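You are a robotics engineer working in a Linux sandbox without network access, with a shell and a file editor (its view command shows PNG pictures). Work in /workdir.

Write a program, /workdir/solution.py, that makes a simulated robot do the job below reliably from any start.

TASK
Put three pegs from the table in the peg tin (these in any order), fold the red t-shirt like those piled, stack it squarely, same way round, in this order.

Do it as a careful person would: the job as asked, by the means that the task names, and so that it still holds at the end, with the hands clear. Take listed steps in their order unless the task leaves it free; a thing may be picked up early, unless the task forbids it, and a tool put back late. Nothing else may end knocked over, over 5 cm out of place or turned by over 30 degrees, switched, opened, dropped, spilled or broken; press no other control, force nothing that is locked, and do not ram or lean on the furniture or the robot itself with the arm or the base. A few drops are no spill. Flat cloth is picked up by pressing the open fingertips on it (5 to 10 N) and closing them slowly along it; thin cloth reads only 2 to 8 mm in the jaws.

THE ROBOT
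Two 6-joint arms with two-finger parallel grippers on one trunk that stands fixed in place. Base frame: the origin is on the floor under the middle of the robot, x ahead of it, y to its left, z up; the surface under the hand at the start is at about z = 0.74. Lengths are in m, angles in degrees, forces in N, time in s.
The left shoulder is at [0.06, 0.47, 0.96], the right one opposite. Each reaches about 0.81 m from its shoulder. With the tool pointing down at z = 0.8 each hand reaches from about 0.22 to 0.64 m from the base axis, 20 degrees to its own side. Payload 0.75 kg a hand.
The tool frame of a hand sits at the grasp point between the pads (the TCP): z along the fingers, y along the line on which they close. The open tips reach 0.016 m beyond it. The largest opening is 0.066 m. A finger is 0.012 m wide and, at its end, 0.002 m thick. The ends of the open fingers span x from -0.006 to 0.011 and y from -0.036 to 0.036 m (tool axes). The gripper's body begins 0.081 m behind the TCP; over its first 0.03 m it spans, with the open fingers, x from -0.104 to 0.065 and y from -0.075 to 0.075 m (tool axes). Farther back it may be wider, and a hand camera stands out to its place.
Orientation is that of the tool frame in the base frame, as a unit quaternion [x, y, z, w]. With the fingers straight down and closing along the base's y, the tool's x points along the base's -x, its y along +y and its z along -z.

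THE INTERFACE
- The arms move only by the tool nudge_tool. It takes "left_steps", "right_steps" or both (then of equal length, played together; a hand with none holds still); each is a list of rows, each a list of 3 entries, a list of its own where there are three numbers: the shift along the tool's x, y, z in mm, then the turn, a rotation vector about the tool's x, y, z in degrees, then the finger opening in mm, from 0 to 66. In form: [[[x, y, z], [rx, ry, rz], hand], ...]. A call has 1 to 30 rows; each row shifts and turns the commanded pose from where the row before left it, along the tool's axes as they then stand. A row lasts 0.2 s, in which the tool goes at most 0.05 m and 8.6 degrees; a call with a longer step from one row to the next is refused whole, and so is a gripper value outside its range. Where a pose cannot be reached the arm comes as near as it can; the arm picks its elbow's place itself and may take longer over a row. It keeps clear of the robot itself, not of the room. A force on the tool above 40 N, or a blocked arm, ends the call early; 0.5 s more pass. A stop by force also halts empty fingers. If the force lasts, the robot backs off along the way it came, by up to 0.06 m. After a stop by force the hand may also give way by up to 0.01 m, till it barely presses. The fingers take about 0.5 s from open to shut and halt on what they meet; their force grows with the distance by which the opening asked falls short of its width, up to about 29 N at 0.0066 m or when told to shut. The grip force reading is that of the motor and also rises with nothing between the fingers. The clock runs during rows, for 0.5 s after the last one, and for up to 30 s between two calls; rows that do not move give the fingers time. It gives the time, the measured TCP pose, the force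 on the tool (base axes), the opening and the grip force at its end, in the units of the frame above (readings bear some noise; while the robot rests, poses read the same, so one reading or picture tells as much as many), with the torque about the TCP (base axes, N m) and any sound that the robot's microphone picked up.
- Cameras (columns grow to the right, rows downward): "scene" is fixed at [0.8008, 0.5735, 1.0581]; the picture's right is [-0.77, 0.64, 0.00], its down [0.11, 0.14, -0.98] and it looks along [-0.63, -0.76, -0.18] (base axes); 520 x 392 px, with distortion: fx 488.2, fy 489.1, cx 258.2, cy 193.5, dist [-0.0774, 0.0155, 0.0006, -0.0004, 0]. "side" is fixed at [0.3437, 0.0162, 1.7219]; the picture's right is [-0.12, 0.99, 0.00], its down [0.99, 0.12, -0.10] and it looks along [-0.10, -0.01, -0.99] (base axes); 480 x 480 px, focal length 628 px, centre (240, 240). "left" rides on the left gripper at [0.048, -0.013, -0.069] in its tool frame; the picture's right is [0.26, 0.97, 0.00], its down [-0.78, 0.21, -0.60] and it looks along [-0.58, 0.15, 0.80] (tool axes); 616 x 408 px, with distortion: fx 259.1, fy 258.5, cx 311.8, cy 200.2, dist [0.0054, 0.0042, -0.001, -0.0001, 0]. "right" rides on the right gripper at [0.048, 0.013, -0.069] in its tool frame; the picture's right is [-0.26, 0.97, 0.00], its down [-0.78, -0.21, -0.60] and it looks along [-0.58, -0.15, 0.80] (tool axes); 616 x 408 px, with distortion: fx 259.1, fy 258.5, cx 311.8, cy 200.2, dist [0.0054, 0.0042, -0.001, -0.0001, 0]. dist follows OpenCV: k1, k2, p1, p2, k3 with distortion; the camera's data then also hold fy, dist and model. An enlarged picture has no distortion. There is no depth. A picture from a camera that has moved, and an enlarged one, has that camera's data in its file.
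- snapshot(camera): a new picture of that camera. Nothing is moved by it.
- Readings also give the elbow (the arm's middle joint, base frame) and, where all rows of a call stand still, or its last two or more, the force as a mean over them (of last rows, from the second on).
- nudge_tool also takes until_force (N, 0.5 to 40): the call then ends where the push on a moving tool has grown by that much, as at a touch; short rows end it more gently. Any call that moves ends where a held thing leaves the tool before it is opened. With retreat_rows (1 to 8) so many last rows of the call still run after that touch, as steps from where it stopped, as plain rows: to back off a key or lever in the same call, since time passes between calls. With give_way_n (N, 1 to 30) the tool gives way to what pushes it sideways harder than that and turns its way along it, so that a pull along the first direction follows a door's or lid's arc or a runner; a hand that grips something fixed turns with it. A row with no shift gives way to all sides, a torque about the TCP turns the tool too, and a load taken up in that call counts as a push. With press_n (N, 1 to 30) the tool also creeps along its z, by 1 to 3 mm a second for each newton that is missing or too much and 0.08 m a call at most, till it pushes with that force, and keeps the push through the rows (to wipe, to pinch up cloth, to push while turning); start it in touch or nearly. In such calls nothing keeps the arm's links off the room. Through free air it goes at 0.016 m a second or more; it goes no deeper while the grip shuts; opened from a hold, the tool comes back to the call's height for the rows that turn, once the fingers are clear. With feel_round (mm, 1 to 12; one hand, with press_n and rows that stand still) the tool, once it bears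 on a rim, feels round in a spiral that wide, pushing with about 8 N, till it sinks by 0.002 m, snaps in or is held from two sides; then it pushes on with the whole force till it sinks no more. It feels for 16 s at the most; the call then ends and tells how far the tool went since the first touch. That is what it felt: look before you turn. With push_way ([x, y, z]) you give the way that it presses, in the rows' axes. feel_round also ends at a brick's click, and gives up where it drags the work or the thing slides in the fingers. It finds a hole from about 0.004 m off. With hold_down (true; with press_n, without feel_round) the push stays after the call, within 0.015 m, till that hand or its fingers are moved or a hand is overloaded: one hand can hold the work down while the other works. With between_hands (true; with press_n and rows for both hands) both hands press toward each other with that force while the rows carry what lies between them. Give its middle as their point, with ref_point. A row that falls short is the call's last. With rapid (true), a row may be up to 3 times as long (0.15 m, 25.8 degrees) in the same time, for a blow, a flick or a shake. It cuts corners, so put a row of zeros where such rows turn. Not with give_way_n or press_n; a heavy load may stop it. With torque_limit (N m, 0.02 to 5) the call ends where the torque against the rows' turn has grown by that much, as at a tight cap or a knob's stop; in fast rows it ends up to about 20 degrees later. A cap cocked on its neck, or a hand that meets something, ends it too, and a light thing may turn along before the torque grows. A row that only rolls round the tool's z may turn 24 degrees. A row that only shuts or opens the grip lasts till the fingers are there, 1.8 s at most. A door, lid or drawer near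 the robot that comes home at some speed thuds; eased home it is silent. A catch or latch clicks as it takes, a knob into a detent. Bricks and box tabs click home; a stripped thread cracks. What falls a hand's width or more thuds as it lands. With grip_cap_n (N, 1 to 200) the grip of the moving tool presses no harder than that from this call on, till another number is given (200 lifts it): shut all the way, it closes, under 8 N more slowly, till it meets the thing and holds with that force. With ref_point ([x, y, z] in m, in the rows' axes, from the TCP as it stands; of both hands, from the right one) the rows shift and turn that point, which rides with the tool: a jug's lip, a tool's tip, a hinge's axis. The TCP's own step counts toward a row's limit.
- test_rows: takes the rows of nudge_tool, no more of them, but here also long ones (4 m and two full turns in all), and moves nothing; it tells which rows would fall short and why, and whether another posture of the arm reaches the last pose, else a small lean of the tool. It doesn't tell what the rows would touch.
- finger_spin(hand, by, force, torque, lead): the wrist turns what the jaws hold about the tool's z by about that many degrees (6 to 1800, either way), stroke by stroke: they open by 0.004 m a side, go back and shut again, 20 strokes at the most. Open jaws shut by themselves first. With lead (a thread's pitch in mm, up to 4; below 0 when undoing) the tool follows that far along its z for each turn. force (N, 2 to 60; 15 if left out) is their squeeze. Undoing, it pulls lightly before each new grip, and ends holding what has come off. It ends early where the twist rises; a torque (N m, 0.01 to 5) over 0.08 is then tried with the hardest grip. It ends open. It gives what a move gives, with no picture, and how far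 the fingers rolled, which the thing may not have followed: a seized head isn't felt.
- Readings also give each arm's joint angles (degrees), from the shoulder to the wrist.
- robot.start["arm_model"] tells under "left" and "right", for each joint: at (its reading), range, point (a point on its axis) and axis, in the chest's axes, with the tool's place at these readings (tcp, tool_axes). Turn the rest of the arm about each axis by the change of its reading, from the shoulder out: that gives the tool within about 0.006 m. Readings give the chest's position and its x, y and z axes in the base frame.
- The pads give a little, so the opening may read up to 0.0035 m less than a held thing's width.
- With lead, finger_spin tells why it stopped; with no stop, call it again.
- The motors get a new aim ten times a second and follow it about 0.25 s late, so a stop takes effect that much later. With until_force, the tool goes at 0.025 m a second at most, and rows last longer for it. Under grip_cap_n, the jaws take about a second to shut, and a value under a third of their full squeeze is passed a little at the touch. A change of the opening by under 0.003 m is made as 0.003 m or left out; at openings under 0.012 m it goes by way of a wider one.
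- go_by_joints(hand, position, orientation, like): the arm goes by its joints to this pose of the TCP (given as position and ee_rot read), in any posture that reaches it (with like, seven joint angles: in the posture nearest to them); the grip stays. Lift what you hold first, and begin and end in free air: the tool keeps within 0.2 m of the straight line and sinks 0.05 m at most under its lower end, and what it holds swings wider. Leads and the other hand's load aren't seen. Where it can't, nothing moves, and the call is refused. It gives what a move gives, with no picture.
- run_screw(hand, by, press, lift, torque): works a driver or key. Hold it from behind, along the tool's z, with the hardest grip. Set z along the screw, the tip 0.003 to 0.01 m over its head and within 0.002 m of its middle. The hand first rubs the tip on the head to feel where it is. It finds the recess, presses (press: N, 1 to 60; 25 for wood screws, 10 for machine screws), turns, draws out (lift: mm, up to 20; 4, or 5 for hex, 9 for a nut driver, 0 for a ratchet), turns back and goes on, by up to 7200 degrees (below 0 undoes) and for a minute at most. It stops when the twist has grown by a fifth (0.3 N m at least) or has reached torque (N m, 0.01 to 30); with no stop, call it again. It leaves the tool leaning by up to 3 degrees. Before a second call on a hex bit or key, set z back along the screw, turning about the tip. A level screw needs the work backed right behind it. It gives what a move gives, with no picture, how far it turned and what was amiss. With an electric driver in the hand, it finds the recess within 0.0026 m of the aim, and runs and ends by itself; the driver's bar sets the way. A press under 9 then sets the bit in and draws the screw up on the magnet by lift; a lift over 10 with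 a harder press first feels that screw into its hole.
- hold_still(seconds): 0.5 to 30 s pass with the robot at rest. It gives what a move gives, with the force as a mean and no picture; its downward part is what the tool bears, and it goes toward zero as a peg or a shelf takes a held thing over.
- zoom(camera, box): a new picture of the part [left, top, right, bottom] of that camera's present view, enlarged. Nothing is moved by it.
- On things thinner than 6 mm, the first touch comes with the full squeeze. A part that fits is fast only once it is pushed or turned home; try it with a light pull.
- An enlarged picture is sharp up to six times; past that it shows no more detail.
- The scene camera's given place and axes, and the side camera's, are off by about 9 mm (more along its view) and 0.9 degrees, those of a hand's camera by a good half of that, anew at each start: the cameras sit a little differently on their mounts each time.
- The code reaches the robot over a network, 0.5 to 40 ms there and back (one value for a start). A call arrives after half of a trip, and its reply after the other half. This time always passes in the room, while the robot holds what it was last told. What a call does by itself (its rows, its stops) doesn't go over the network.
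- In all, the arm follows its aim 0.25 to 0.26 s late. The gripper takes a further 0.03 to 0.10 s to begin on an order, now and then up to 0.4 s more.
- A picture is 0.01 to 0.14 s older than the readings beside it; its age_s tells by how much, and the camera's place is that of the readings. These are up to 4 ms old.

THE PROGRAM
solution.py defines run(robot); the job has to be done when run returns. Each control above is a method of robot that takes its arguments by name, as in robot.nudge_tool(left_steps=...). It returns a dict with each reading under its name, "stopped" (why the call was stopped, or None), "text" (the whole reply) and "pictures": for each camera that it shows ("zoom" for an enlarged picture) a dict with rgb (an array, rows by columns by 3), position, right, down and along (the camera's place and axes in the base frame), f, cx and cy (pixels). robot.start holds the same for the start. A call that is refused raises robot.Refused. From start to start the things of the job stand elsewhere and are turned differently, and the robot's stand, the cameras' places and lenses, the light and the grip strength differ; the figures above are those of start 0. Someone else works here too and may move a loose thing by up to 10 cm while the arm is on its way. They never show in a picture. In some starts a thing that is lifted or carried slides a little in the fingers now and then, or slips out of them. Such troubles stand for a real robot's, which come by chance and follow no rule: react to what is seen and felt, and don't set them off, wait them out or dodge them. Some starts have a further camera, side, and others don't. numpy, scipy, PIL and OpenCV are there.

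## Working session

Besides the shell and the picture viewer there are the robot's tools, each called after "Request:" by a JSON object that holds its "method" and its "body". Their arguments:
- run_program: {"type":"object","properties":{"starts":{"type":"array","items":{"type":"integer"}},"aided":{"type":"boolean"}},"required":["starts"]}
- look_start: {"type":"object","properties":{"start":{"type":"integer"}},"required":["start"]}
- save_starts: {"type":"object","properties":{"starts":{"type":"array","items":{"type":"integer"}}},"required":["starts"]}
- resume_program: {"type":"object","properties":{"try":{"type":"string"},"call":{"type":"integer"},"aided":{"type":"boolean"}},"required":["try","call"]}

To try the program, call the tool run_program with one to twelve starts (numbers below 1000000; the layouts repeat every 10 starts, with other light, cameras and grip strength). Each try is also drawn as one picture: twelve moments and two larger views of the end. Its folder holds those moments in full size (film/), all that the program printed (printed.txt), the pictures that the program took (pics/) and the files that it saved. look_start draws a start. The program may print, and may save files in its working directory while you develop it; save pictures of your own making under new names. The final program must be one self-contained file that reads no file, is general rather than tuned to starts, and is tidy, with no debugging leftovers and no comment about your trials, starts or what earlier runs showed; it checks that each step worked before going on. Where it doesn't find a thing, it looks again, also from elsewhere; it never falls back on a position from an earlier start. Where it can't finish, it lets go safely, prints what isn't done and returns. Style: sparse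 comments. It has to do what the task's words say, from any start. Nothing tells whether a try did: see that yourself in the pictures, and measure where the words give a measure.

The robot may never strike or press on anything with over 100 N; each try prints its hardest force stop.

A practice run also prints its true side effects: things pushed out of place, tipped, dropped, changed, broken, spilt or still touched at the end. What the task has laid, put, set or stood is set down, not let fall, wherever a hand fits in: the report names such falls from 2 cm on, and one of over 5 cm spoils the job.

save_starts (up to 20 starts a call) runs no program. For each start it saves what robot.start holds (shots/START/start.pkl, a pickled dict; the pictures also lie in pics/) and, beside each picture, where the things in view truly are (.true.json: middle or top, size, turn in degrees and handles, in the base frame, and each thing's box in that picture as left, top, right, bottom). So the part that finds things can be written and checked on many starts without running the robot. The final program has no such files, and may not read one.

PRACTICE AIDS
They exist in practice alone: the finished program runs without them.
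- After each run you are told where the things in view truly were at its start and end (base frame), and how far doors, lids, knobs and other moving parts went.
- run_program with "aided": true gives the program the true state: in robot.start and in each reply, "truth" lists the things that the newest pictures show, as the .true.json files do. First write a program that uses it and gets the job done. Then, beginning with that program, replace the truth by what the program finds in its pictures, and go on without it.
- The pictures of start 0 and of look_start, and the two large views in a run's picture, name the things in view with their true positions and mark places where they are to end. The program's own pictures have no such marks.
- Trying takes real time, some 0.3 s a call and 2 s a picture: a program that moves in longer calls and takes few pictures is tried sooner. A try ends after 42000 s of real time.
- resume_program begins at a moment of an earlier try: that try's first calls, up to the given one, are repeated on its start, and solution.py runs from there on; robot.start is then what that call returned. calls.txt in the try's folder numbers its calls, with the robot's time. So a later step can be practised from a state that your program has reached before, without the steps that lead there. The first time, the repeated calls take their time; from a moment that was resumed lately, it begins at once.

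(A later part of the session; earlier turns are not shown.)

```bash
cd /workdir && cat src/a_core.py src/b_vision.py
```

```text
"""Puts the pegs in the tin, then folds the red t-shirt and stacks it on the pile.

A pose is [x, y, z, yaw, lean_x, lean_y] of the point between the fingertips. With yaw 0 the
fingers close along y; the lean (degrees) is the way they point off the vertical.
A place is [x, y, angle] of a thing on the table.
"""
import cv2
import numpy as np
from scipy import ndimage
from scipy.optimize import minimize
from scipy.spatial.distance import cdist
from scipy.spatial.transform import Rotation

HANDS = ("left", "right")
SIDE = {"left": 1, "right": -1}
TABLE = 0.74
TIP = np.array([0.002, 0.0, 0.016])
DOWN = np.diag([-1.0, 1.0, -1.0])
UP = np.array([0.0, 0.0, 1.0, 0.0, 0.0, 0.0])
OPEN = 66.0
BASE_EDGE = 0.245


class GiveUp(Exception):
    pass


def norm(v):
    return np.linalg.norm(v, axis=-1)


def unit(v):
    return v / norm(v)


def way(degrees):
    return np.stack([np.cos(np.radians(degrees)), np.sin(np.radians(degrees))], -1)


def bearing(v):
    return np.degrees(np.arctan2(v[..., 1], v[..., 0]))


def wrap(angle, about=0.0, period=360.0):
    return (angle - about + period / 2) % period - period / 2 + about


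def spin(vector):
    return cv2.Rodrigues(np.asarray(vector, float))[0]


def to_table(place, points):
    c, s = way(place[2])
    return np.asarray(points, float) @ [[c, s], [-s, c]] + place[:2]


def to_thing(place, points):
    c, s = way(place[2])
    return (np.asarray(points, float) - place[:2]) @ [[c, -s], [s, c]]


def pose(xy, z, yaw, lean=0.0, toward=None):
    return np.r_[xy[0], xy[1], z, yaw, lean * way(yaw if toward is None else toward)]


def raised(p, z):
    return np.r_[p[:2], z, p[3:]]


def shifted(p, xy, up=0.0):
    return p + np.r_[xy[0], xy[1], up, 0, 0, 0]


def frame(p):
    """The TCP and the tool's axes for a pose."""
    axes = spin(np.radians([p[5], -p[4], 0])) @ spin([0, 0, np.radians(p[3])]) @ DOWN
    return p[:3] - axes @ TIP, axes


def backed(p, height):
    """The pose drawn back along its fingers, by that height."""
    along = frame(p)[1][:, 2]
    return shifted(p, height * along[:2] / along[2], height)


def dip(p, opening):
    """How far the lowest corner of the fingertips lies under the pose."""
    across, along, _ = frame(p)[1][2]
    return (0.0085 * abs(across) + opening / 2 * abs(along)) * UP


def base_lean(p):
    """How far ahead a hand may lean at that pose before its body meets the robot's base."""
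    room = p[0] - BASE_EDGE - 0.015 * abs(way(p[3])[1]) + 0.35 * max(p[2] - 0.75, 0) + max(p[2] - 0.87, 0)
    return np.degrees(np.arcsin(np.clip(room / 0.1, -0.6, 1)))


def hand_body(p):
    """Points in the body of a hand at that pose: its fingers' rail, and its cameras."""
    rail = np.mgrid[-0.03:0.03:3j, -0.075:0.075:7j, -0.14:-0.08:3j].reshape(3, -1)
    cameras = np.mgrid[-0.104:0.065:8j, -0.025:0.025:3j, -0.14:-0.08:3j].reshape(3, -1)
    tcp, axes = frame(p)
    return tcp + np.c_[rail, cameras].T @ axes.T


def hand_gap(first, second):
    return cdist(hand_body(first), hand_body(second)).min()


def off_table(p):
    return hand_body(raised(p, max(p[2], TABLE)))[:, 2].min() > TABLE + 0.004


# ---------------------------------------------------------------- arms

class Arm:
    """An arm's geometry, with the offsets of its six joints and of its camera's mount."""

    def __init__(self, name, start):
        model = start["arm_model"][name]
        points = np.array(model["point"])
        self.shoulder = points[1] + start["chest position"]
        self.upper = norm(points[3] - points[1])
        self.fore = norm(points[5] - points[3])
        self.hand = norm(model["tcp"] - points[5])
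        self.offsets = np.zeros(12)

    def heading(self, xy):
        return bearing(np.asarray(xy)[..., :2] - self.shoulder[:2])

    def radius(self, xy):
        return norm(np.asarray(xy)[..., :2] - self.shoulder[:2])

    def joints(self, tcp, axes):
        """A point on each joint's axis, and the axes."""
        wrist = tcp - self.hand * axes[:, 2]
        reach = wrist - self.shoulder
        across = unit(np.cross([0, 0, 1], reach))
        cosine = (self.upper ** 2 + reach @ reach - self.fore ** 2) / (2 * self.upper * norm(reach))
        elbow = self.shoulder + self.upper * spin(-across * np.arccos(min(cosine, 1))) @ unit(reach)
        fore = unit(wrist - elbow)
        bend = np.cross(fore, axes[:, 2])
        bend = unit(bend * np.sign(bend @ across) + 0.02 * across)
        return (np.array([self.shoulder, self.shoulder, elbow, wrist, wrist, wrist]),
                np.array([[0, 0, 1], across, across, fore, bend, axes[:, 2]]))

    def bend(self, tcp, axes, sign=1):
        """The turn and shift that take the hand from as read to as it is (or back, with -1)."""
        turn, shift = np.eye(3), np.zeros(3)
        for point, axis, angle in zip(*self.joints(tcp, axes), sign * self.offsets):
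            step = spin(axis * angle)
            turn, shift = turn @ step, turn @ (point - step @ point) + shift
        return turn, shift

    def command(self, p):
        tcp, axes = frame(p)
        turn, shift = self.bend(tcp, axes, -1)
        return turn @ tcp + shift, turn @ axes

    def true_pose(self, tcp, axes):
        turn, shift = self.bend(tcp, axes)
        tcp, axes = turn @ tcp + shift, turn @ axes
        lean = np.degrees(np.arccos(min(-axes[2, 2], 1))) * way(bearing(axes[:, 2]))
        upright = spin(np.radians([-lean[1], lean[0], 0])) @ axes
        yaw = wrap(bearing(-upright[:, 0]), self.heading(tcp - self.hand * axes[:, 2]))
        return np.r_[tcp + axes @ TIP, yaw, lean]

    def reaches(self, p, margin=0.008):
        tcp, axes = self.command(p)
        (_, _, elbow, wrist, _, _), (_, _, _, fore, bend, along) = self.joints(tcp, axes)
        return (norm(wrist - self.shoulder) < self.upper + self.fore - 0.002 - margin
                and elbow[2] - self.shoulder[2] > self.upper * np.cos(np.radians(79))
                and fore @ along > np.cos(np.radians(122))
                and bend @ axes[:, 1] > np.cos(np.radians(166))
                and abs(p[3] - self.heading(wrist)) < 170)

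    def wrist_bend(self, p):
        """How far the hand is bent down from the forearm; near 0 the wrist would have to flip over."""
        _, (_, across, _, fore, _, along) = self.joints(*self.command(p))
        return np.degrees(np.arctan2(np.cross(fore, along) @ across, fore @ along))

    def leaning(self, xy, z, yaw, least=0, most=46, toward=None):
        """The most upright pose there that is in reach, or None."""
        poses = (pose(xy, z, yaw, lean, toward) for lean in range(int(least), most, 2))
        return next((p for p in poses if self.reaches(p - 0.012 * UP, 0.014)), None)

    def eased(self, p):
        """The pose, leant and drawn in as far as is needed to reach it and to keep off the robot's base."""
        p, out = np.r_[p[:4], min(p[4], base_lean(p)), p[5]], way(self.heading(p))
        leant = (p + np.r_[-short * out, 0, 0, lean * out]
                 for short in (0, 0.006, 0.012, 0.02, 0.03) for lean in range(0, 90, 2))
        return next((q for q in leant if self.reaches(q) and off_table(q)), p)

    def stance(self, wish, slack=0):
        """The pose in reach that is most like the one wished for, with the fingertips nearly level."""
        turn, ahead, aside = np.mgrid[-slack:slack + 1:10, -48:49:3, -30:31:3].reshape(3, -1)
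        yaw = wish[3] + turn
        lean = ahead[:, None] * way(yaw) + aside[:, None] * way(yaw + 90)
        poses = np.c_[np.tile(wish[:3], (len(yaw), 1)), yaw, lean]
        wrists = wish[:2] - 0.2 * np.radians(lean)
        for k in np.argsort(0.4 * abs(turn) + norm(lean - wish[4:]) + 1.5 * abs(aside), kind="stable"):
            if (self.radius(wrists[k]) < self.upper + self.fore + 0.01 and lean[k, 0] <= base_lean(poses[k])
                    and self.reaches(poses[k] - 0.01 * UP, 0.012)):
                return poses[k]
        return self.eased(wish)


def leg(poses=None, grip=None, speed=0.22, rows=1):
    """A part of a move: the poses and openings to end with, by hand."""
    return poses or {}, grip or {}, speed, rows


class Body:
    """Moves the hands between true poses and takes their pictures."""

    def __init__(self, robot):
        self.robot = robot
        self.now = robot.start
        self.arm = {h: Arm(h, robot.start) for h in HANDS}
        self.sent = {h: self.reading(h) for h in HANDS}
        self.grip = {h: OPEN for h in HANDS}

    def reading(self, hand):
        return (np.array(self.now[hand + "_position"]),
                Rotation.from_quat(self.now[hand + "_ee_rot"]).as_matrix())

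    def at(self, hand):
        return self.arm[hand].true_pose(*self.reading(hand))

    def aim(self, hand):
        return self.arm[hand].true_pose(*self.sent[hand])

    def width(self, hand):
        return self.now[hand + "_gripper_width"]

    def lag(self, hand):
        """What must be added to a pose to make up for the joints' friction, going on as last moved."""
        return np.r_[np.clip((self.aim(hand) - self.at(hand))[:3], -0.025, 0.025), 0, 0, 0]

    def plan(self, legs, stride=1):
        """For each hand that moves, its rows, each with the command that it ends at."""
        hands = [h for h in HANDS if any(h in poses or h in grip for poses, grip, _, _ in legs)]
        aim = {h: self.aim(h) for h in hands}
        sent, opening = dict(self.sent), dict(self.grip)
        plan = {h: [] for h in hands}
        for poses, grip, speed, count in legs:
            goal = {h: self.arm[h].eased(poses[h]) if h in poses else aim[h] for h in hands}
            for h in hands:
                change = goal[h] - aim[h]
                count = max(count, norm(change[:3]) / (0.2 * speed * stride))
                count = max(count, norm(change[3:]) / (7.8 * stride))
            count = int(np.ceil(count))
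            for h in hands:
                widths = np.linspace(opening[h], grip.get(h, opening[h]), count + 1)
                for p, width in zip(np.linspace(aim[h], goal[h], count + 1)[1:], widths[1:]):
                    (was, axes), (tcp, new) = sent[h], self.arm[h].command(p)
                    shift = 1000 * (tcp - was) @ axes
                    turn = np.degrees(Rotation.from_matrix(axes.T @ new).as_rotvec())
                    if stride == 1:
                        shift *= min(1, 49.5 / (norm(shift) + 1e-9))
                        turn *= min(1, 8.5 / (norm(turn) + 1e-9))
                    sent[h] = was + axes @ shift / 1000, axes @ spin(np.radians(turn))
                    plan[h].append(([shift.tolist(), turn.tolist(), float(width)], sent[h]))
                aim[h], opening[h] = goal[h], widths[-1]
        return plan

    def can(self, *legs):
        rows = {h + "_steps": [row for row, _ in rows][:30] for h, rows in self.plan(legs, 4).items()}
        try:
            return "fall short" not in self.robot.test_rows(**rows)["text"]
        except self.robot.Refused:
            return False

    def move(self, *legs, **options):
        """Plays the legs; False if the move was stopped or fell short."""
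        plan = self.plan(legs)
        for first in range(0, len(next(iter(plan.values()))), 30):
            part = {h: rows[first:first + 30] for h, rows in plan.items()}
            try:
                self.now = self.robot.nudge_tool(
                    **{h + "_steps": [row for row, _ in rows] for h, rows in part.items()}, **options)
            except self.robot.Refused:
                return False
            arrived = not self.now["stopped"] and "out of reach" not in self.now["text"]
            for h, rows in part.items():
                (_, _, self.grip[h]), self.sent[h] = rows[-1]
                (tcp, axes), (aim, wanted) = self.reading(h), self.sent[h]
                arrived &= norm(tcp - aim) < 0.06 and np.trace(axes.T @ wanted) > 2.97
            if not arrived:
                for h in part:
                    self.sent[h] = self.reading(h)
                    if self.width(h) > 0.025:
                        self.grip[h] = min(1000 * self.width(h), OPEN)
                return False
        return True

    def detour(self, starts, goals):
        """Poses to go by where the hands would else pass too near each other, or None."""
        pairs = np.linspace([starts[h] for h in HANDS], [goals[h] for h in HANDS], 9)[1:-1]
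        left, right = min(pairs, key=lambda pair: hand_gap(*pair))
        if hand_gap(left, right) > 0.04:
            return None
        for gap in np.arange(0.015, 0.1, 0.015):
            apart = np.r_[gap * unit((left - right)[:2]), 0, 0, 0, 0]
            if hand_gap(left + apart, right - apart) > 0.06:
                break
        return {"left": left + apart, "right": right - apart}

    def travel(self, poses, grip=None, height=TABLE + 0.1):
        """Goes to the poses, keeping the fingertips above that height on the way."""
        starts = {h: raised(self.aim(h), max(height * (h in poses), self.aim(h)[2])) for h in HANDS}
        goals = {h: raised(p, max(height, p[2])) for h, p in poses.items()}
        legs = []
        if any(self.aim(h)[2] < height - 0.01 for h in poses):
            legs.append(leg({h: starts[h] for h in poses}))
        via = self.detour(starts, {**starts, **goals})
        if via:
            legs.append(leg(via))
        legs.append(leg({**starts, **goals} if via else goals, grip))
        if any(p[2] < height for p in poses.values()):
            legs.append(leg(poses))
        return self.move(*legs)

    def look(self, hands=HANDS):
        return [View(self.robot.snapshot(camera=h)["pictures"][h], self.arm[h], self.reading(h))
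                for h in hands]


# ---------------------------------------------------------------- pictures

CELL = 0.002
CORNER = np.array([0.92, 0.5])
ROWS, COLUMNS = 390, 650


def spot(cells):
    return CORNER - CELL * np.asarray(cells, float)


def cell(xy):
    return (CORNER - np.asarray(xy, float)) / CELL


SPOTS = spot(np.moveaxis(np.mgrid[:ROWS, :COLUMNS], 0, -1))


def cheapest(cost):
    return spot(np.unravel_index(cost.argmin(), cost.shape))


def disc(radius):
    return cv2.getStructuringElement(cv2.MORPH_ELLIPSE, (2 * radius + 1,) * 2)


def grow(mask, radius):
    step = cv2.dilate if radius > 0 else cv2.erode
    return step(mask.astype(np.uint8), disc(abs(radius))) > 0


def blur(image, sigma):
    return cv2.GaussianBlur(image.astype(np.float32), (0, 0), sigma)


def sample(image, xy):
    return ndimage.map_coordinates(image, np.moveaxis(cell(xy), -1, 0), order=1, mode="nearest")


def largest(mask):
    labels, count = ndimage.label(mask)
    return labels == 1 + np.bincount(labels[mask], minlength=count + 2)[1:].argmax()


class View:
    """A hand camera's picture, sorted into colours as they stand against the table's."""

    def __init__(self, picture, arm, reading):
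        self.arm, self.reading = arm, reading
        self.lens = np.array([[picture["f"], 0, picture["cx"]],
                              [0, picture.get("fy", picture["f"]), picture["cy"]], [0, 0, 1]])
< truncated lines 380-391 >
...[0.07, 0.14, 5.0])
        warm, yellow, light = np.moveaxis(colour - wood, 2, 0)
        dull = (abs(warm) < 0.25) & (abs(yellow + 0.08) < 0.25)
        self.clear = ~grow(grow((light < -2) | dull & (light < -0.85), -3), 7)
        self.red = (warm - yellow > 0.3) & (yellow < 0.12)
        self.blue = (warm + yellow < -0.5) & (warm < -0.12)
        self.yellow = (yellow - warm > 0.19) & (yellow > 0.15)
        self.stacked = self.red | self.yellow
        self.tin = dull & (warm + yellow < -0.085) & (warm < -0.02)
        self.wood = (abs(warm) < 0.07) & (abs(yellow) < 0.11) & (abs(light) < 0.7) & ~self.tin

    def settle(self):
        """Puts the camera where the offsets say it is."""
        turn, shift = self.arm.bend(*self.reading)
        tool, mount = turn @ self.reading[1], self.arm.offsets[6:]
        self.place = turn @ self.given[0] + shift + tool @ mount[3:] + self.offsets[3:]
        self.axes = spin(self.offsets[:3] + tool @ mount[:3]) @ turn @ self.given[1]

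    def flat(self, image, z=TABLE):
        """The image as it falls on the level plane at that height."""
        plane = np.array([[0, -CELL, CORNER[0]], [-CELL, 0, CORNER[1]], [0, 0, z]])
        plane[:, 2] -= self.place
        out = cv2.warpPerspective(image.astype(np.float32), self.lens @ self.axes.T @ plane,
                                  (COLUMNS, ROWS), flags=cv2.INTER_LINEAR | cv2.WARP_INVERSE_MAP)
        out[SPOTS @ self.axes[:2, 2] < self.place @ self.axes[:, 2] - z * self.axes[2, 2] + 0.01] = 0
        return out

    def shows(self, mask, z=TABLE):
        steep = norm(SPOTS - self.place[:2]) < 2.2 * (self.place[2] - z)
        return (self.flat(mask, z) > 0.98) & steep

    def rays(self, xy):
        return (np.c_[xy, np.full(len(xy), TABLE)] - self.place) @ self.axes

    def hits(self, rays):
        """Where the rays meet the table, and how that moves with the arm's and the view's offsets."""
        rays = rays @ self.axes.T
        rays *= (TABLE - self.place[2]) / rays[:, 2:]
        slide = np.eye(3)[:2] - rays[:, :2, None] / rays[:, 2, None, None] * [0, 0, 1]
        change = np.concatenate([np.cross(rays[:, None], slide), slide], 2)
        points, axes = self.arm.joints(*self.reading)
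        joints = np.c_[axes, np.cross(axes, self.place - points)].T
        return (self.place + rays)[:, :2], change @ np.c_[joints, np.kron(np.eye(2), self.reading[1]), np.eye(6)]

    def grain(self, sigma):
        mask = self.shows(grow(grow(self.wood, 1), -4) & self.clear).astype(np.float32)
        grey = self.flat(self.grey) * mask
        fine, coarse = (blur(grey, s) / (blur(mask, s) + 1e-4) for s in (sigma, 4 * sigma))
        return (fine - coarse) * mask, mask


def match_grain(first, second, search, size=64):
    """Patches of the table in two views: their spots in each, and how sharply they agree."""
    def product(image, patch):
        return cv2.matchTemplate(image, patch, cv2.TM_CCORR)

    shared = cv2.blur(first[1] * second[1], (size, size))
    second = [np.pad(image, search) for image in second]
    shifts = np.moveaxis(np.mgrid[-search:search + 1, -search:search + 1], 0, -1).reshape(-1, 2)
    found = []
    for row in range(0, ROWS - size, size * 2 // 3):
        for col in range(0, COLUMNS - size, size * 2 // 3):
            if shared[row + size // 2, col + size // 2] < 0.4:
                continue
            a, a_mask = (image[row:row + size, col:col + size] for image in first)
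            b, b_mask = (image[row:row + size + 2 * search, col:col + size + 2 * search] for image in second)
            score = product(b, a) / np.sqrt(np.maximum(product(b * b, a_mask) * product(b_mask, a * a), 1e-9))
            score = np.where(product(b_mask, a_mask) > 0.3 * size * size, score, 0).ravel()
            best, peak = shifts[score.argmax()], min(score.max(), 1)
            if peak < 0.55 or abs(best[0]) == search:
                continue
            weight = np.exp((score - score.max()) / (0.05 * (1.05 - peak)))
            weight /= weight.sum()
            mean = weight @ shifts
            spread = (shifts - mean).T * weight @ (shifts - mean) + 0.15 * np.eye(2)
            spread[1, 1] += 4 * search ** 2 * (abs(best[1]) == search)
            y, x = best + search
            middle = np.argwhere(a_mask * b_mask[y:y + size, x:x + size]).mean(0) + [row, col]
            found.append((spot(middle), spot(middle + mean), np.linalg.cholesky(np.linalg.inv(spread)).T / CELL))
    return [np.array(column) for column in zip(*found)]


def calibrate(arms, views):
    """Finds the arms' offsets under which the table looks alike in all views; True if it does."""
    spread = np.r_[np.tile(np.r_[np.radians([0.7, 0.4, 0.4, 2, 2, 2.5, 0.4, 0.4, 0.4]), [0.0035] * 3], 2),
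                   np.tile(np.r_[np.radians([0.12] * 3), [0.0006] * 3], len(views))]
    index = [np.r_[12 * arms.index(v.arm) + np.arange(12), 24 + 6 * k + np.arange(6)] for k, v in enumerate(views)]
    offsets = np.concatenate([thing.offsets for thing in arms + views])
    for sigma, search in ((2.2, 26), (1.6, 16), (1.1, 9), (0.8, 5)):
        grains = [view.grain(sigma) for view in views]
        pairs = [(i, j, match_grain(grains[i], grains[j], search)) for i in range(len(views)) for j in range(i)]
        pairs = [(i, j, views[i].rays(m[0]), views[j].rays(m[1]), m[2]) for i, j, m in pairs if m]
        for tolerance in (12, 8, 6, 4, 3, 2, 2, 2):
            normal, slope, misses = np.diag(spread ** -2), offsets / spread ** 2, []
            for i, j, rays_i, rays_j, sharpness in pairs:
                (a, by_a), (b, by_b) = views[i].hits(rays_i), views[j].hits(rays_j)
                miss = np.einsum("nab,nb->na", sharpness, a - b)
                change = np.zeros((len(miss), 2, len(offsets)))
                change[..., index[i]] += sharpness @ by_a
                change[..., index[j]] -= sharpness @ by_b
                change = change.reshape(-1, len(offsets))
                weighted = change.T * np.repeat(0.25 / (1 + (norm(miss) / tolerance) ** 2), 2)
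                normal += weighted @ change
                slope += weighted @ miss.ravel()
                misses.extend(norm(miss))
            offsets = offsets - np.linalg.solve(normal, slope)
            parts = np.split(offsets, np.r_[12, 24 + 6 * np.arange(len(views))])
            for thing, part in zip(arms + views, parts):
                thing.offsets = part
            for view in views:
                view.settle()
    return len(misses) > 60 and np.percentile(misses, 75) < 1.0


def share(views, colour, z):
    """For each cell at that height: which share of the views that see it show the colour; and how many do."""
    seen = [view.shows(view.clear, z) for view in views]
    count = np.sum(seen, 0)
    shown = np.sum([view.flat(getattr(view, colour), z) * s for view, s in zip(views, seen)], 0)
    return (shown / np.maximum(count, 1)).astype(np.float32), count


def lattice(length, width, step):
    u, v = (np.linspace(-side / 2, side / 2, int(round(side / step)) + 1) for side in (length, width))
    return np.stack(np.meshgrid(u, v), -1).reshape(-1, 2)


def box_depth(points, length, width, rounding=0.0):
    """How far inside a box with round corners the points lie; below 0 outside."""
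    over = abs(points) - [length / 2 - rounding, width / 2 - rounding]
    return rounding - norm(np.maximum(over, 0)) - np.minimum(over.max(-1), 0)


def refine(evidence, points, weights, place, reach=0.006):
    """The place near this one where the weighted points gather most evidence, and how much."""
    scale = np.array([reach, reach, np.degrees(reach / norm(points).max())])
    best = minimize(lambda d: -weights @ sample(evidence, to_table(place + d * scale, points)), np.zeros(3),
                    method="Nelder-Mead",
                    options={"initial_simplex": np.r_[np.zeros((1, 3)), np.eye(3)], "xatol": 0.05, "fatol": 1})
    return place + best.x * scale, -best.fun


def search(evidence, points, weights, angles, allowed, shrink=2):
    """The same, among all the allowed cells and the angles."""
    small = blur(evidence, shrink / 2)[::shrink, ::shrink]
    half = int(norm(points).max() / CELL / shrink) + 2
    best = -np.inf, None
    for angle in angles:
        kernel = np.zeros((2 * half + 1,) * 2, np.float32)
        at = np.rint(half - to_table([0, 0, angle], points) / CELL / shrink).astype(int)
        np.add.at(kernel, tuple(at.T), weights)
        score = cv2.filter2D(small, -1, kernel, borderType=cv2.BORDER_CONSTANT)
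        score[~allowed[::shrink, ::shrink]] = -1e9
        if score.max() > best[0]:
            best = score.max(), np.r_[spot(shrink * np.array(np.unravel_index(score.argmax(), score.shape))), angle]
    return refine(blur(evidence, 0.8), points, weights, best[1], CELL * shrink)


def contrast(inside, outside):
    return inside / inside.sum() - outside / outside.sum()


# ---------------------------------------------------------------- things

PEG = np.array([0.08, 0.018, 0.016])
TIN = np.array([0.138, 0.108, 0.04])
TIN_FLOOR = TABLE + 0.004


def filled(xy):
    return cv2.fillPoly(np.zeros((ROWS, COLUMNS), np.uint8), [np.int32(np.rint(cell(xy)[:, ::-1]))], 1) > 0


def distance_to(mask):
    return cv2.distanceTransform(np.uint8(~mask), cv2.DIST_L2, 5) * CELL


def find_table(views):
    wood = largest(grow(share(views, "wood", TABLE)[0] > 0.55, -5))
    table = np.ones_like(wood)
    for axis in (0, 1):
        lines = np.ma.array(SPOTS[..., axis], mask=~wood)
        low, high = np.ma.median(lines.min(axis)), np.ma.median(lines.max(axis))
        table &= (SPOTS[..., axis] > low - 0.014) & (SPOTS[..., axis] < high + 0.014)
    return table


def find_pegs(views, tin, area, near=None):
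    """The places of the pegs that lie in the area, outside the tin."""
    blue, _ = share(views, "blue", TABLE + 0.7 * PEG[2])
    evidence = np.maximum(2 * blue - 1, 0) * area * (box_depth(to_thing(tin, SPOTS), *TIN[:2]) < 0)
    wood = np.maximum(share(views, "wood", TABLE)[0], blue)
    allowed = area if near is None else area & (norm(SPOTS - near[:2]) < 0.025)
    points = lattice(0.11, 0.046, 0.002)
    depth = box_depth(points, *PEG[:2])
    weights = contrast(depth > 0, depth < -0.003)
    pegs = []
    while allowed.any() and len(pegs) < (6 if near is None else 1):
        place, score = search(evidence, points, weights, range(0, 180, 12), allowed)
        if score < 0.42:
            break
        if near is not None or sample(wood, to_table(place, points[depth < -0.008])).mean() > 0.55:
            pegs.append(place)
        evidence[box_depth(to_thing(place, SPOTS), *PEG[:2]) > -0.004] = 0
    return pegs


def find_tin(views, area):
    """The tin's place by its colour, then by the bright line of its rim; None if it isn't seen."""
    z = TABLE + TIN[2]
    tin, count = share(views, "tin", z)
    wood, _ = share(views, "wood", z)
    points = lattice(0.19, 0.16, 0.004)
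    depth = box_depth(points, *TIN[:2], 0.012)
    place, score = search(tin - wood, points, contrast(depth > 0, depth < 0), range(0, 180, 10), area, 3)
    if score < 0.6:
        return None
    seen = [view.shows(view.clear, z) for view in views]
    greys = [view.flat(view.grey, z) for view in views]
    ridge = sum(np.clip(blur(g, 0.7) - blur(g, 2.5), -0.12, 0.12) * grow(s, -3) for g, s in zip(greys, seen))
    points = lattice(0.15, 0.12, 0.001)
    points = points[abs(box_depth(points, *TIN[:2], 0.012) - 0.001) < 0.0006]
    place, _ = search(ridge / np.maximum(count, 1), points, np.ones(len(points)) / len(points),
                      place[2] + np.arange(-12, 13, 2), norm(SPOTS - place[:2]) < 0.025, 1)
    return place


def tin_stays(before, now, tin):
    """Compares two views from one place: False if bare table shows where the tin was."""
    z = TABLE + TIN[2]
    was = grow(before.shows(before.tin & before.clear, z), -2) & (box_depth(to_thing(tin, SPOTS), *TIN[:2]) > -0.04)
    return (was & now.shows(now.wood & now.clear, z)).sum() < 0.06 * was.sum()


def bounds(mask):
    """The place (with the angle along its length), length and width of the least box round the mask."""
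    middle, size, angle = cv2.minAreaRect(np.float32(SPOTS[mask]))
    return np.r_[middle, angle + 90 * (size[1] > size[0])], max(size) + CELL, min(size) + CELL


class Pile:
    """The pile of folded shirts: its place, its size, the height of its top and the colour of that."""

    def __init__(self, mask, z):
        self.place, self.length, self.width = bounds(mask)
        self.z, self.colour = z, "yellow"

    @property
    def mask(self):
        return box_depth(to_thing(self.place, SPOTS), self.length, self.width) > 0

    def follow(self, views):
        """Finds the pile again near its last place; False if it isn't seen there."""
        part, _ = share(views, self.colour, self.z - 0.008 * (self.colour == "yellow"))
        points = lattice(self.length + 0.04, self.width + 0.04, 0.004)
        depth = box_depth(points, self.length, self.width)
        place, score = search(blur(part > 0.7, 1.5), points, contrast((depth > 0) & (depth < 0.02), depth < 0),
                              self.place[2] + np.arange(-32, 33, 4), norm(SPOTS - self.place[:2]) < 0.25)
        found = score > 0.4 and abs(place[2] - self.place[2]) < 45
        if found:
            self.place = place
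        return found


def outline(views, colour, area, z, level=0.7):
    return largest(grow(grow((share(views, colour, z)[0] > level) & area, -2), 2))


def agreed_height(views, colour, area, heights):
    """The height at which the views agree best on the outline of the coloured thing."""
    def doubt(z):
        part, _ = share(views, colour, z)
        return (part * (1 - part))[area].sum()
    return min(heights, key=doubt)


def find_pile(views, area):
    """The top shirt of the pile, with the angle toward its collar; None if it isn't seen."""
    rough = outline(views, "yellow", area, TABLE + 0.03)
    if rough.sum() * CELL ** 2 < 0.025:
        return None
    around = grow(rough, 20)
    z = agreed_height(views, "yellow", around, TABLE + np.arange(0.01, 0.08, 0.004))
    top = outline(views, "yellow", around, z)
    pile = Pile(top, z + 0.008)
    if top.sum() * CELL ** 2 < 0.85 * pile.length * pile.width or not pile.follow(views):
        return None
    along, across = np.moveaxis(to_thing(pile.place, SPOTS), -1, 0)
    seams = []
    for view in views:
        grey = view.flat(view.grey, pile.z)
        seen = grow(view.shows(view.clear & view.yellow, pile.z), -4) & (abs(across) < 0.3 * pile.width)
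        lines = (blur(grey, 0.7) - blur(grey, 2)) ** 2
        ends = [lines[seen & (end * along > 0.25 * pile.length)] for end in (1, -1)]
        if min(map(len, ends)) > 300:
            seams.append(np.log(ends[0].mean() / ends[1].mean()))
    if not seams:
        return None
    pile.place[2] = wrap(pile.place[2] + 180 * (np.mean(seams) < 0))
    return pile
```

```bash
cd /workdir && cat src/c_pegs.py
```

```text
# ---------------------------------------------------------------- the table's things

TOUR = [{"left": (0.26, 0.15, 1.07, 0, -8), "right": (0.26, -0.15, 1.07, 0, -8)},
        {"left": (0.33, 0.28, 1.00, -65, 0), "right": (0.30, -0.42, 1.04, 0, -15)},
        {"left": (0.47, 0.16, 1.00, -90, 5), "right": (0.46, -0.36, 1.03, 60, 0)},
        {"left": (0.42, 0.12, 0.95, -30, 0), "right": (0.40, -0.20, 1.00, -45, 0)},
        {"left": (0.30, 0.24, 1.08, -30, -12), "right": (0.42, -0.26, 1.03, 15, -18)}]
OVERVIEW = {"left": (0.27, 0.11, 1.07, 0, -8), "right": (0.27, -0.23, 1.07, 0, -8)}


class Room:
    """The robot and what it knows of the table."""

    def __init__(self, robot):
        self.body = Body(robot)
        self.table = self.pile = self.pile_home = self.tin = self.tin_view = self.tin_home = None
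        self.pegs = []
        self.skew, self.push_height = np.zeros(3), 0.0085

    def survey(self):
        body = self.body
        body.move(leg(grip=dict.fromkeys(HANDS, OPEN), rows=2))
        views = body.look()
        for shift in (0, 0.06, -0.03):
            for stop in TOUR:
                body.move(leg({h: pose((x + shift, y), z - abs(shift), yaw, lean)
                               for h, (x, y, z, yaw, lean) in stop.items()}, dict.fromkeys(HANDS, OPEN)))
                views += body.look()
            if calibrate(list(body.arm.values()), views):
                self.table = find_table(views)
                self.pile = find_pile(views, self.table)
                self.tin = find_tin(views, self.table)
                if self.pile is not None and self.tin is not None:
                    self.pegs = find_pegs(views, self.tin, self.free())
                    return
            views = views[-4:]
        raise GiveUp("the tin and the pile weren't found")

    def free(self):
        return self.table & ~grow(self.pile.mask, 9)

    def lookout(self, hand, xy, turn=0.0):
        """A pose from which the hand's camera sees that spot between the open fingers."""
        arm = self.body.arm[hand]
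        yaw = arm.heading(xy) + turn
        for back in np.arange(0.1, 0.6, 0.03):
            lean = np.clip(np.degrees(np.arctan2(back, 0.33)) - 32, -15, 20)
            p = pose(xy[:2] - back * way(yaw), TABLE + 0.28, yaw, lean)
            p[0] = max(p[0], 0.25)
            if arm.reaches(p):
                break
        return p

    def stand_by(self, xy):
        """A pose for the left hand from which it watches the right one work."""
        place = np.array([0.3 + 0.4 * max(xy[0] - 0.3, 0), max(xy[1] + 0.3, 0.17)])
        return pose(place, TABLE + 0.3, bearing(xy[:2] - place), 0)

    def look_from(self, poses):
        self.body.travel(poses, {h: OPEN for h in poses if self.body.grip[h] > 0})
        return self.body.look()

    def look_at(self, xy, turn):
        return self.look_from({"right": self.lookout("right", xy, turn), "left": self.stand_by(xy)})

    def update_tin(self, views):
        tin = find_tin(views, self.table & (norm(SPOTS - self.tin[:2]) < 0.16))
        if tin is not None:
            self.tin = np.r_[tin[:2], wrap(tin[2], self.tin[2], 180)]
        return tin is not None

    def seek_tin(self):
        views = []
        for turn in (0, -40, 40):
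            before = self.tin
            views += self.look_at(self.tin, turn)
            self.tin_view = views[-2]
            if self.update_tin(views) and (norm(self.tin[:2] - before[:2]) < 0.02 or turn):
                return views
        self.survey()
        return views

    # ------------------------------------------------------------ pegs

    def stow_pegs(self, count=3):
        self.seek_tin()
        spare = max(len(self.pegs) - count, 0)
        slots, missed, checked = [], [], False
        for _ in range(6 * count):
            if not self.pegs or len(slots) >= count and len(self.pegs) <= spare:
                if checked:
                    break
                self.seek_pegs(thorough=len(slots) < count)
                checked = True
                continue
            peg = min(self.pegs, key=lambda p: (sum(norm(p[:2] - m[:2]) < 0.03 for m in missed),
                                                -self.finger_room(p), norm(p[:2] - self.tin[:2])))
            self.pegs = [p for p in self.pegs if p is not peg]
            held, checked = self.pick_peg(peg, norm(self.peg_slot(slots)[0][4:])), False
            if held is None or not self.place_peg(held, slots):
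                missed.append(peg)
                self.seek_pegs()
                self.pegs = [p for p in self.pegs if sum(norm(p[:2] - m[:2]) < 0.03 for m in missed) < 4]
        return len(slots) >= count and len(self.pegs) <= spare or checked and not self.pegs and bool(missed)

    def seek_pegs(self, thorough=False):
        views = self.seek_tin()
        for stop in TOUR if thorough else [OVERVIEW]:
            views += self.look_from({h: pose((x, y), z, yaw, lean) for h, (x, y, z, yaw, lean) in stop.items()})
        self.pegs = find_pegs(views, self.tin, self.free())

    def finger_room(self, peg):
        fingers = to_table(peg, [[0, 0.02], [0, -0.02]])
        gaps = [-box_depth(to_thing(p, fingers), *PEG[:2]).max() for p in self.pegs if p is not peg]
        return min(gaps + [-box_depth(to_thing(self.tin, fingers), *TIN[:2]).max() - 0.01, 0.015])

    def peg_slot(self, taken):
        """The best pose to let a peg go in, and its place in the tin, beside those taken."""
        arm, inner = self.body.arm["right"], TIN[:2] - 0.01
        body = lattice(PEG[0], PEG[1], 0.018)
        best = -np.inf, None, None
        for angle in range(0, 360, 15):
            yaw = wrap(self.tin[2] + angle)
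            least = arm.leaning(self.tin[:2] - 0.02 * way(yaw), TIN_FLOOR + 0.01, yaw)
            if least is None or abs(wrap(yaw - arm.heading(self.tin))) > 100:
                continue
            for xy in lattice(0.048, 0.048, 0.008):
                slot = np.r_[xy, angle]
                points = to_table(slot, body)
                score = min(box_depth(points, *inner).min(), 0.012)
                for other in taken:
                    score -= 0.3 * max(box_depth(to_thing(other, points), *PEG[:2]).max() + 0.004, 0)
                    score -= 0.3 * max(0.022 - norm(other[:2] - xy), 0)
                if len(taken) < 2:
                    score += 0.15 * min(abs(to_thing(slot, [0, 0])[1]), 0.021)
                if score < best[0]:
                    continue
                p = arm.leaning(to_table(self.tin, xy), TIN_FLOOR + 0.01, yaw, norm(least[4:]))
                if p is not None:
                    lean = norm(p[4:])
                    back = 0.028 * np.tan(np.radians(lean)) + 0.01
                    fingers = to_table(slot, [[-back, 0.024], [-back, -0.024], [0.01, 0.024], [0.01, -0.024]])
                    score += min(box_depth(fingers, *inner).min() - 0.004, 0) - 0.0002 * lean
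                    if score > best[0]:
                        best = score, p, slot
        if best[1] is None:
            raise GiveUp("the tin is out of reach")
        return best[1:]

    def peg_grip(self, peg, lean):
        """A clear pose to take the peg in, leaning as nearly as may be as it will over the tin."""
        arm = self.body.arm["right"]
        yaw = wrap(peg[2], arm.heading(peg), 180)
        for margin, out, most in ((0.008, 0, 25), (0.02, 0, 15), (0.035, 0.004, 5),
                                  (0.035, 0.01, 0), (0.035, 0.016, 0)):
            leans = np.linspace(min(lean, most), 0, 8)
            wishes = [pose(peg[:2] - [margin, 0], TABLE + 0.006, yaw, ahead) for ahead in leans]
            wish = next((p for p in wishes if arm.wrist_bend(p) > 12), wishes[-1])
            p = shifted(arm.stance(wish), (margin + out, 0))
            p[2] = TABLE + 0.005 - 0.0002 * abs(p[4:] @ way(p[3] + 90))
            lower = shifted(p + dip(p, 0.036), (-0.007, 0), -0.008)
            if arm.reaches(p) and self.body.can(leg({"right": backed(lower, 0.1)}), leg({"right": lower})):
                return p
        return None

    def aim_at_peg(self, peg, grip):
        """Looks from close above till the peg lies still; gives the pose to take it in, or None."""
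        body = self.body
        body.travel({"right": backed(grip, 0.075), "left": self.stand_by(self.tin)}, {"right": OPEN})
        for look in range(4):
            seen = find_pegs(body.look(["right"]), self.tin, self.free(), peg)
            if not seen or abs(wrap(seen[0][2] - grip[3], 0, 180)) > 25:
                break
            moved, peg = (seen[0] - peg)[:2], seen[0]
            grip = shifted(np.r_[grip[:3], wrap(peg[2], grip[3], 180), grip[4:]], moved)
            if look and norm(moved) < 0.005:
                return grip
            body.move(leg({"right": backed(grip, 0.06)}, rows=2))
        return None

    def pick_peg(self, peg, lean):
        """Takes the peg up, to be put in the tin with that lean; gives the lean that it is held with, or None."""
        body = self.body
        if body.aim("right")[2] < TABLE + 0.09:
            body.move(leg({"right": raised(body.aim("right"), TABLE + 0.1)}))
        grip = self.peg_grip(peg, lean)
        if grip is not None:
            grip = self.aim_at_peg(peg, grip)
        if grip is None:
            return None
        held, grip = grip[4:] @ way(grip[3]), grip + body.lag("right")
        opened, shut = grip + dip(grip, 0.036), grip + dip(grip, 0.022)
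        arrived = body.move(leg({"right": backed(opened, 0.024)}, {"right": 36}, rows=2),
                            leg({"right": opened}, speed=0.05))
        if arrived and body.at("right")[2] < TABLE + 0.017:
            body.move(leg({"right": shut}, {"right": 22}, rows=2), leg(grip={"right": 0}, rows=2), leg(rows=2),
                      leg({"right": shut + 0.04 * UP}, speed=0.1))
            if 0.009 < body.width("right") < 0.026 and (held > lean - 30 or peg[0] > 0.29):
                return held
            if body.width("right") > 0.001:
                clear = np.r_[self.clear_spot(peg), shut[2:]]
                body.move(leg({"right": clear + 0.03 * UP}, speed=0.12),
                          leg({"right": clear + 0.002 * UP}, speed=0.08))
        body.move(leg(grip={"right": 30}), leg({"right": backed(body.aim("right"), 0.04)}, speed=0.1))
        return None

    def clear_spot(self, peg):
        """Where a peg that is held awkwardly is set down to be taken anew: near by, off the robot's base."""
        taken = ~self.free() | (SPOTS[..., 0] < BASE_EDGE + 0.005) | (SPOTS[..., 1] > max(peg[1], -0.1) + 0.06)
        for place, size in [(self.tin, TIN)] + [(other, PEG) for other in self.pegs]:
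            taken |= box_depth(to_thing(place, SPOTS), *size[:2]) > 0
        return cheapest(norm(SPOTS - peg[:2]) + 5 * np.maximum(0.06 - distance_to(taken), 0))

    def place_peg(self, lean, slots):
        body = self.body
        for _ in range(3):
            goal, slot = self.peg_slot(slots)
            droop = PEG[0] / 2 * np.sin(np.radians(abs(norm(goal[4:]) - lean)))
            over = raised(goal, TABLE + TIN[2] + 0.035 + droop)
            way_there = np.linspace(body.aim("right"), over, 20)
            blocked = ((box_depth(to_thing(self.tin, way_there[:, :2]), *TIN[:2]) > -0.075)
                       | (sample(distance_to(self.pile.mask), way_there[:, :2]) < 0.075))
            rise = way_there[max(blocked.argmax() - 1, 0)]
            low = max(body.aim("right")[2], TABLE + 0.04 + droop * blocked.argmax() / 20)
            body.move(leg({"right": raised(rise, low), "left": self.stand_by(self.tin)}),
                      leg({"right": raised(rise, over[2] + 0.01)}))
            if body.width("right") < 0.009 or tin_stays(self.tin_view, *body.look(["left"]), self.tin):
                break
            self.seek_tin()
        else:
            goal, slot = self.peg_slot(slots)
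            over = raised(goal, over[2])
        body.move(leg({"right": over + 0.01 * UP}), leg({"right": over - 0.012 * UP}))
        if body.width("right") < 0.009:
            body.move(leg(grip={"right": 36}))
            return False
        goal = goal + (0.4 * droop - 0.002) * UP + body.lag("right")
        body.move(leg({"right": goal}, speed=0.06))
        body.move(leg(grip={"right": 1000 * body.width("right") + 9}), leg(rows=1),
                  leg({"right": raised(goal, TABLE + 0.11)}, speed=0.12))
        slots.append(slot)
        return True

    # ------------------------------------------------------------ the tin

    def tin_room(self, taken):
        """For each spot, the gap that the tin would leave there to what is taken."""
        half = int(norm(TIN[:2]) / 2 / CELL) + 1
        offsets = CELL * np.moveaxis(np.mgrid[-half:half + 1, -half:half + 1], 0, -1)
        shape = box_depth(to_thing([0, 0, self.tin[2]], offsets), *TIN[:2], 0.012) > 0
        return distance_to(cv2.dilate(np.uint8(taken), np.uint8(shape)) > 0)

    def park_tin(self, area):
        """Slides the tin out of that area."""
        for _ in range(3):
            self.seek_tin()
            room = self.tin_room(area)
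            if sample(room, self.tin[None, :2])[0] > 0:
                return
            if self.tin_home is None:
                self.tin_home = self.tin
            cost = (norm(SPOTS - self.tin[:2]) + 3 * np.maximum(self.body.arm["right"].radius(SPOTS) - 0.66, 0)
                    + 30 * np.maximum(0.012 - room, 0)
                    + 10 * np.maximum(0.045 - self.tin_room(self.pile.mask), 0)
                    + 50 * np.maximum(0.02 - self.tin_room(~self.table), 0))
            self.slide_tin(np.r_[cheapest(cost), self.tin[2]], self.pile.mask)

    def return_tin(self):
        for _ in range(4):
            if self.tin_home is None:
                break
            views = self.seek_tin()
            taken = self.pile.mask | outline(views, "red", self.table, TABLE + 0.02)
            if norm(self.tin[:2] - self.tin_home[:2]) < 0.02 and abs(self.tin_home[2] - self.tin[2]) < 12:
                self.tin_home = None
            elif sample(self.tin_room(taken), self.tin_home[None, :2])[0] > 0:
                self.slide_tin(self.tin_home, taken)
            else:
                break
        return self.tin_home is None

    def slide_tin(self, goal, taken):
        body, arm = self.body, self.body.arm["right"]
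        room = self.tin_room(taken)

        def route_cost(via):
            points = np.r_[np.linspace(self.tin[:2], via, 15), np.linspace(via, goal[:2], 15)]
            return (norm(via - self.tin[:2]) + norm(goal[:2] - via) + 0.1 * arm.radius(via)
                    + 20 * np.maximum(0.025 - sample(room, points), 0).mean())

        middle = (self.tin + goal) / 2
        route = [self.tin, np.r_[min(middle[:2] + lattice(0.24, 0.24, 0.02), key=route_cost), middle[2]], goal]
        grips = []
        for wall in (0, 90, 180, 270):
            out = TIN[wall % 180 // 90] / 2 - 0.002
            for along in (0, 0.015, -0.015, 0.03, -0.03):
                xy = to_table([0, 0, wall], [out, along])
                yaw = wrap(self.tin[2] + wall + 90, arm.heading(self.tin), 180) - self.tin[2]
                for lean in range(0, 42, 4):
                    poses = [pose(to_table(p, xy), TABLE + TIN[2] - 0.016, p[2] + yaw, lean) for p in route]
                    if all(arm.reaches(p) for p in poses):
                        grips.append((lean + 150 * abs(along), poses))
                        break
        if not grips:
            raise GiveUp("the tin can't be reached to move it")
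        first, via, last = min(grips, key=lambda g: g[0])[1]
        body.travel({"right": first + 0.04 * UP}, {"right": OPEN})
        before = self.tin
        if not tin_stays(self.tin_view, *body.look(["left"]), self.tin):
            return
        first = first + body.lag("right") + 0.004 * UP
        if body.move(leg({"right": first + 0.03 * UP}, {"right": 30}, rows=2), leg({"right": first}, speed=0.06)):
            body.move(leg(grip={"right": 0}, rows=3), leg(rows=2))
            if 0.001 < body.width("right") < 0.012:
                legs = [leg({"right": p + 0.003 * UP}, speed=0.12) for p in (via, last)]
                if body.move(*legs, leg({"right": last})):
                    self.tin = goal
                else:
                    self.tin = np.r_[body.at("right")[:2] + before[:2] - first[:2], before[2]]
        body.move(leg(grip={"right": 24}), leg({"right": raised(body.aim("right"), TABLE + 0.1)}, speed=0.12))

    # ------------------------------------------------------------ the pile

    def seek_pile(self):
        pile, views = self.pile, []
        for turn in (-35, 35, 0, -60):
            views += self.look_at(pile.place, turn)
            if len(views) > 2 and pile.follow(views):
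                return views
        raise GiveUp("the pile wasn't found again")

    def pile_lane(self, goal):
        """The area that the pile and the pushing hand take up on their way there."""
        corners = lattice(self.pile.length + 0.04, self.pile.width + 0.08, 0.05)
        points = np.concatenate([to_table(place, corners) for place in (self.pile.place, goal)])
        return filled(cv2.convexHull(np.float32(points))[:, 0])

    def pushes(self, places, step, reach):
        """Pushes from the places, as rows of side, length and turn; where each ends; and its cost."""
        strokes = np.mgrid[0:360:90, step:0.58:step, -24:25:4].reshape(3, -1).T
        side, length, turn = strokes[(abs(strokes[:, 2]) <= 220 * strokes[:, 1])
                                     & ((strokes[:, 0] % 180 > 0) | (strokes[:, 1] < 0.22))].T
        xy, angle = places[..., None, :2], places[..., None, 2]
        ends = np.concatenate([xy + length[:, None] * way(angle + side + turn / 2), (angle + turn)[..., None]], -1)
        depth = np.where(side % 180, self.pile.width, self.pile.length)[:, None] / 2
        first, last = way(angle + side), way(angle + side + turn)
        stretch = np.min([np.maximum(arm.radius(xy - (depth + back) * first),
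                                     arm.radius(ends[..., :2] - (depth + back) * last))
                          for arm in self.body.arm.values() for back in (0.03, 0.09)], 0)
        awkward = ((stretch > reach) | ((xy - (depth + 0.03) * first)[..., 0] < BASE_EDGE)
                   | (ends[..., 0] < BASE_EDGE + 0.06))
        cost = 0.2 + length + 1.2 * length ** 2 + 0.0003 * abs(turn) / length + 10 * awkward
        return np.c_[side, length, turn], ends, cost

    def push_poses(self, start, stroke, room):
        """A hand and its poses for that push, the first just short of the pile; None if neither can."""
        pile, (side, length, turn) = self.pile, stroke
        depth = (pile.width if side % 180 else pile.length) / 2
        tips = np.array([-depth - 0.009, -0.009 * np.radians(turn) / length])
        places = [np.r_[start[:2] + t * length * way(start[2] + side + t * turn / 2), start[2] + side + t * turn]
                  for t in np.linspace(0, 1, 7)]
        taken = np.r_[to_thing([0, 0, side], lattice(pile.length, pile.width, 0.03)),
                      lattice(0.03, 0.08, 0.015) + tips - [0.025, 0]]
        gaps = [sample(room, to_table(place, taken)).min() for place in places]
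        if gaps[0] <= 0 or min(gaps) < min(0.008, gaps[0] - 0.002):
            return None
        route = [np.r_[to_table(place, tips - [0.02 * (k == 0), 0]), place[2]] for k, place in enumerate(places)]
        for lean in (22, 16, 28, 34, 10, 5, 0):
            for hand in HANDS[::-1]:
                arm = self.body.arm[hand]
                for roll in (0, 180):
                    roll = wrap(route[0][2] + roll, arm.heading(route[0])) - route[0][2]
                    poses = [pose(p, TABLE + self.push_height, p[2] + roll, lean, p[2]) for p in route]
                    if all(arm.reaches(p) and arm.wrist_bend(p) > 8 and p[4] <= base_lean(p) for p in poses):
                        return hand, poses
        return None

    def plan_push(self, start, goal, tolerance, room):
        """The first of one or two pushes that bring the pile nearer the goal: its end, hand and poses."""
        def miss(places, length=0.0):
            return 0.25 * np.maximum(norm((places - goal) / tolerance) - 0.6, 0) + 2 * np.maximum(length - 0.2, 0)

        strokes, ends, cost = self.pushes(start, 0.01, 0.61)
        strokes, ends, cost = strokes[cost < 5], ends[cost < 5], cost[cost < 5]
        seconds, later, more = self.pushes(ends, 0.015, 0.58)
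        cost += np.minimum(miss(ends, strokes[:, 1]), (more + miss(later, seconds[:, 1])).min(1))
        for k in np.argsort(cost)[:400]:
            push = cost[k] < miss(start) and self.push_poses(start, strokes[k], room)
            if push:
                return ends[k], *push
        return None

    def push(self, hand, poses):
        """Plays a push in parts, making up for the arm's sag; gives how far short of its end it stopped."""
        body, other = self.body, HANDS[hand == "left"]
        body.travel({hand: poses[0] + 0.02 * UP, other: pose((0.3, 0.3 * SIDE[other]), 1.05, 0)},
                    {hand: OPEN}, TABLE + 0.12)
        body.move(leg({hand: poses[0] + body.lag(hand)}, speed=0.08))
        # Friction keeps the hand high while the wrist goes down or outward, and low while it comes in.
        reach = np.array([body.arm[hand].radius(p[:2] - 0.2 * np.radians(p[4:])) for p in poses])
        high = np.r_[0.005, 0.0027 * np.clip(np.diff(reach) / 0.008, -1, 1) - 0.02 * (reach[1:] - 0.43)]
        for part in ([1], [2, 3], [4, 5], [6]):
            lag = body.lag(hand)
            lag[2] = 0.55 * max(lag[2] + high[part[0] - 1], -0.003)
            if not body.move(*[leg({hand: poses[k] + lag - high[k] * UP}, speed=0.1) for k in part]):
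                if body.now["stopped"] and body.at(hand)[2] < TABLE + 0.008:
                    self.push_height = min(self.push_height + 0.0025, 0.0135)
                break
        short = norm((body.at(hand) - poses[-1])[:2])
        here, back = body.aim(hand), np.r_[-0.02 * unit((poses[-1] - poses[-2])[:2]), 0.01, 0, 0, 0]
        body.move(leg({hand: here + back}, speed=0.1), leg({hand: here + 2 * back + 0.09 * UP}))
        return short

    def slide_pile(self, goal, tolerance, taken=False):
        """Pushes the pile to the goal with open fingertips; gives how many tolerances off it is left."""
        pile = self.pile
        room = distance_to(taken | (box_depth(to_thing(self.tin, SPOTS), *TIN[:2]) > 0))
        for _ in range(7):
            push = self.plan_push(pile.place - self.skew, goal - self.skew, tolerance, room)
            if push is None:
                break
            if self.pile_home is None:
                self.pile_home = pile.place
            end, hand, poses = push
            step = end + self.skew - pile.place
            done = 1 - min(self.push(hand, poses) / norm(step[:2]), 1)
            pile.place = pile.place + done * step
            self.seek_pile()
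            if done > 0.7:
                self.skew[2] = np.clip(pile.place[2] - end[2], -6, 6)
        return norm((pile.place - goal) / tolerance)

    def return_pile(self):
        return self.pile_home is None or self.slide_pile(self.pile_home, (0.015, 0.015, 9)) < 2.5
```

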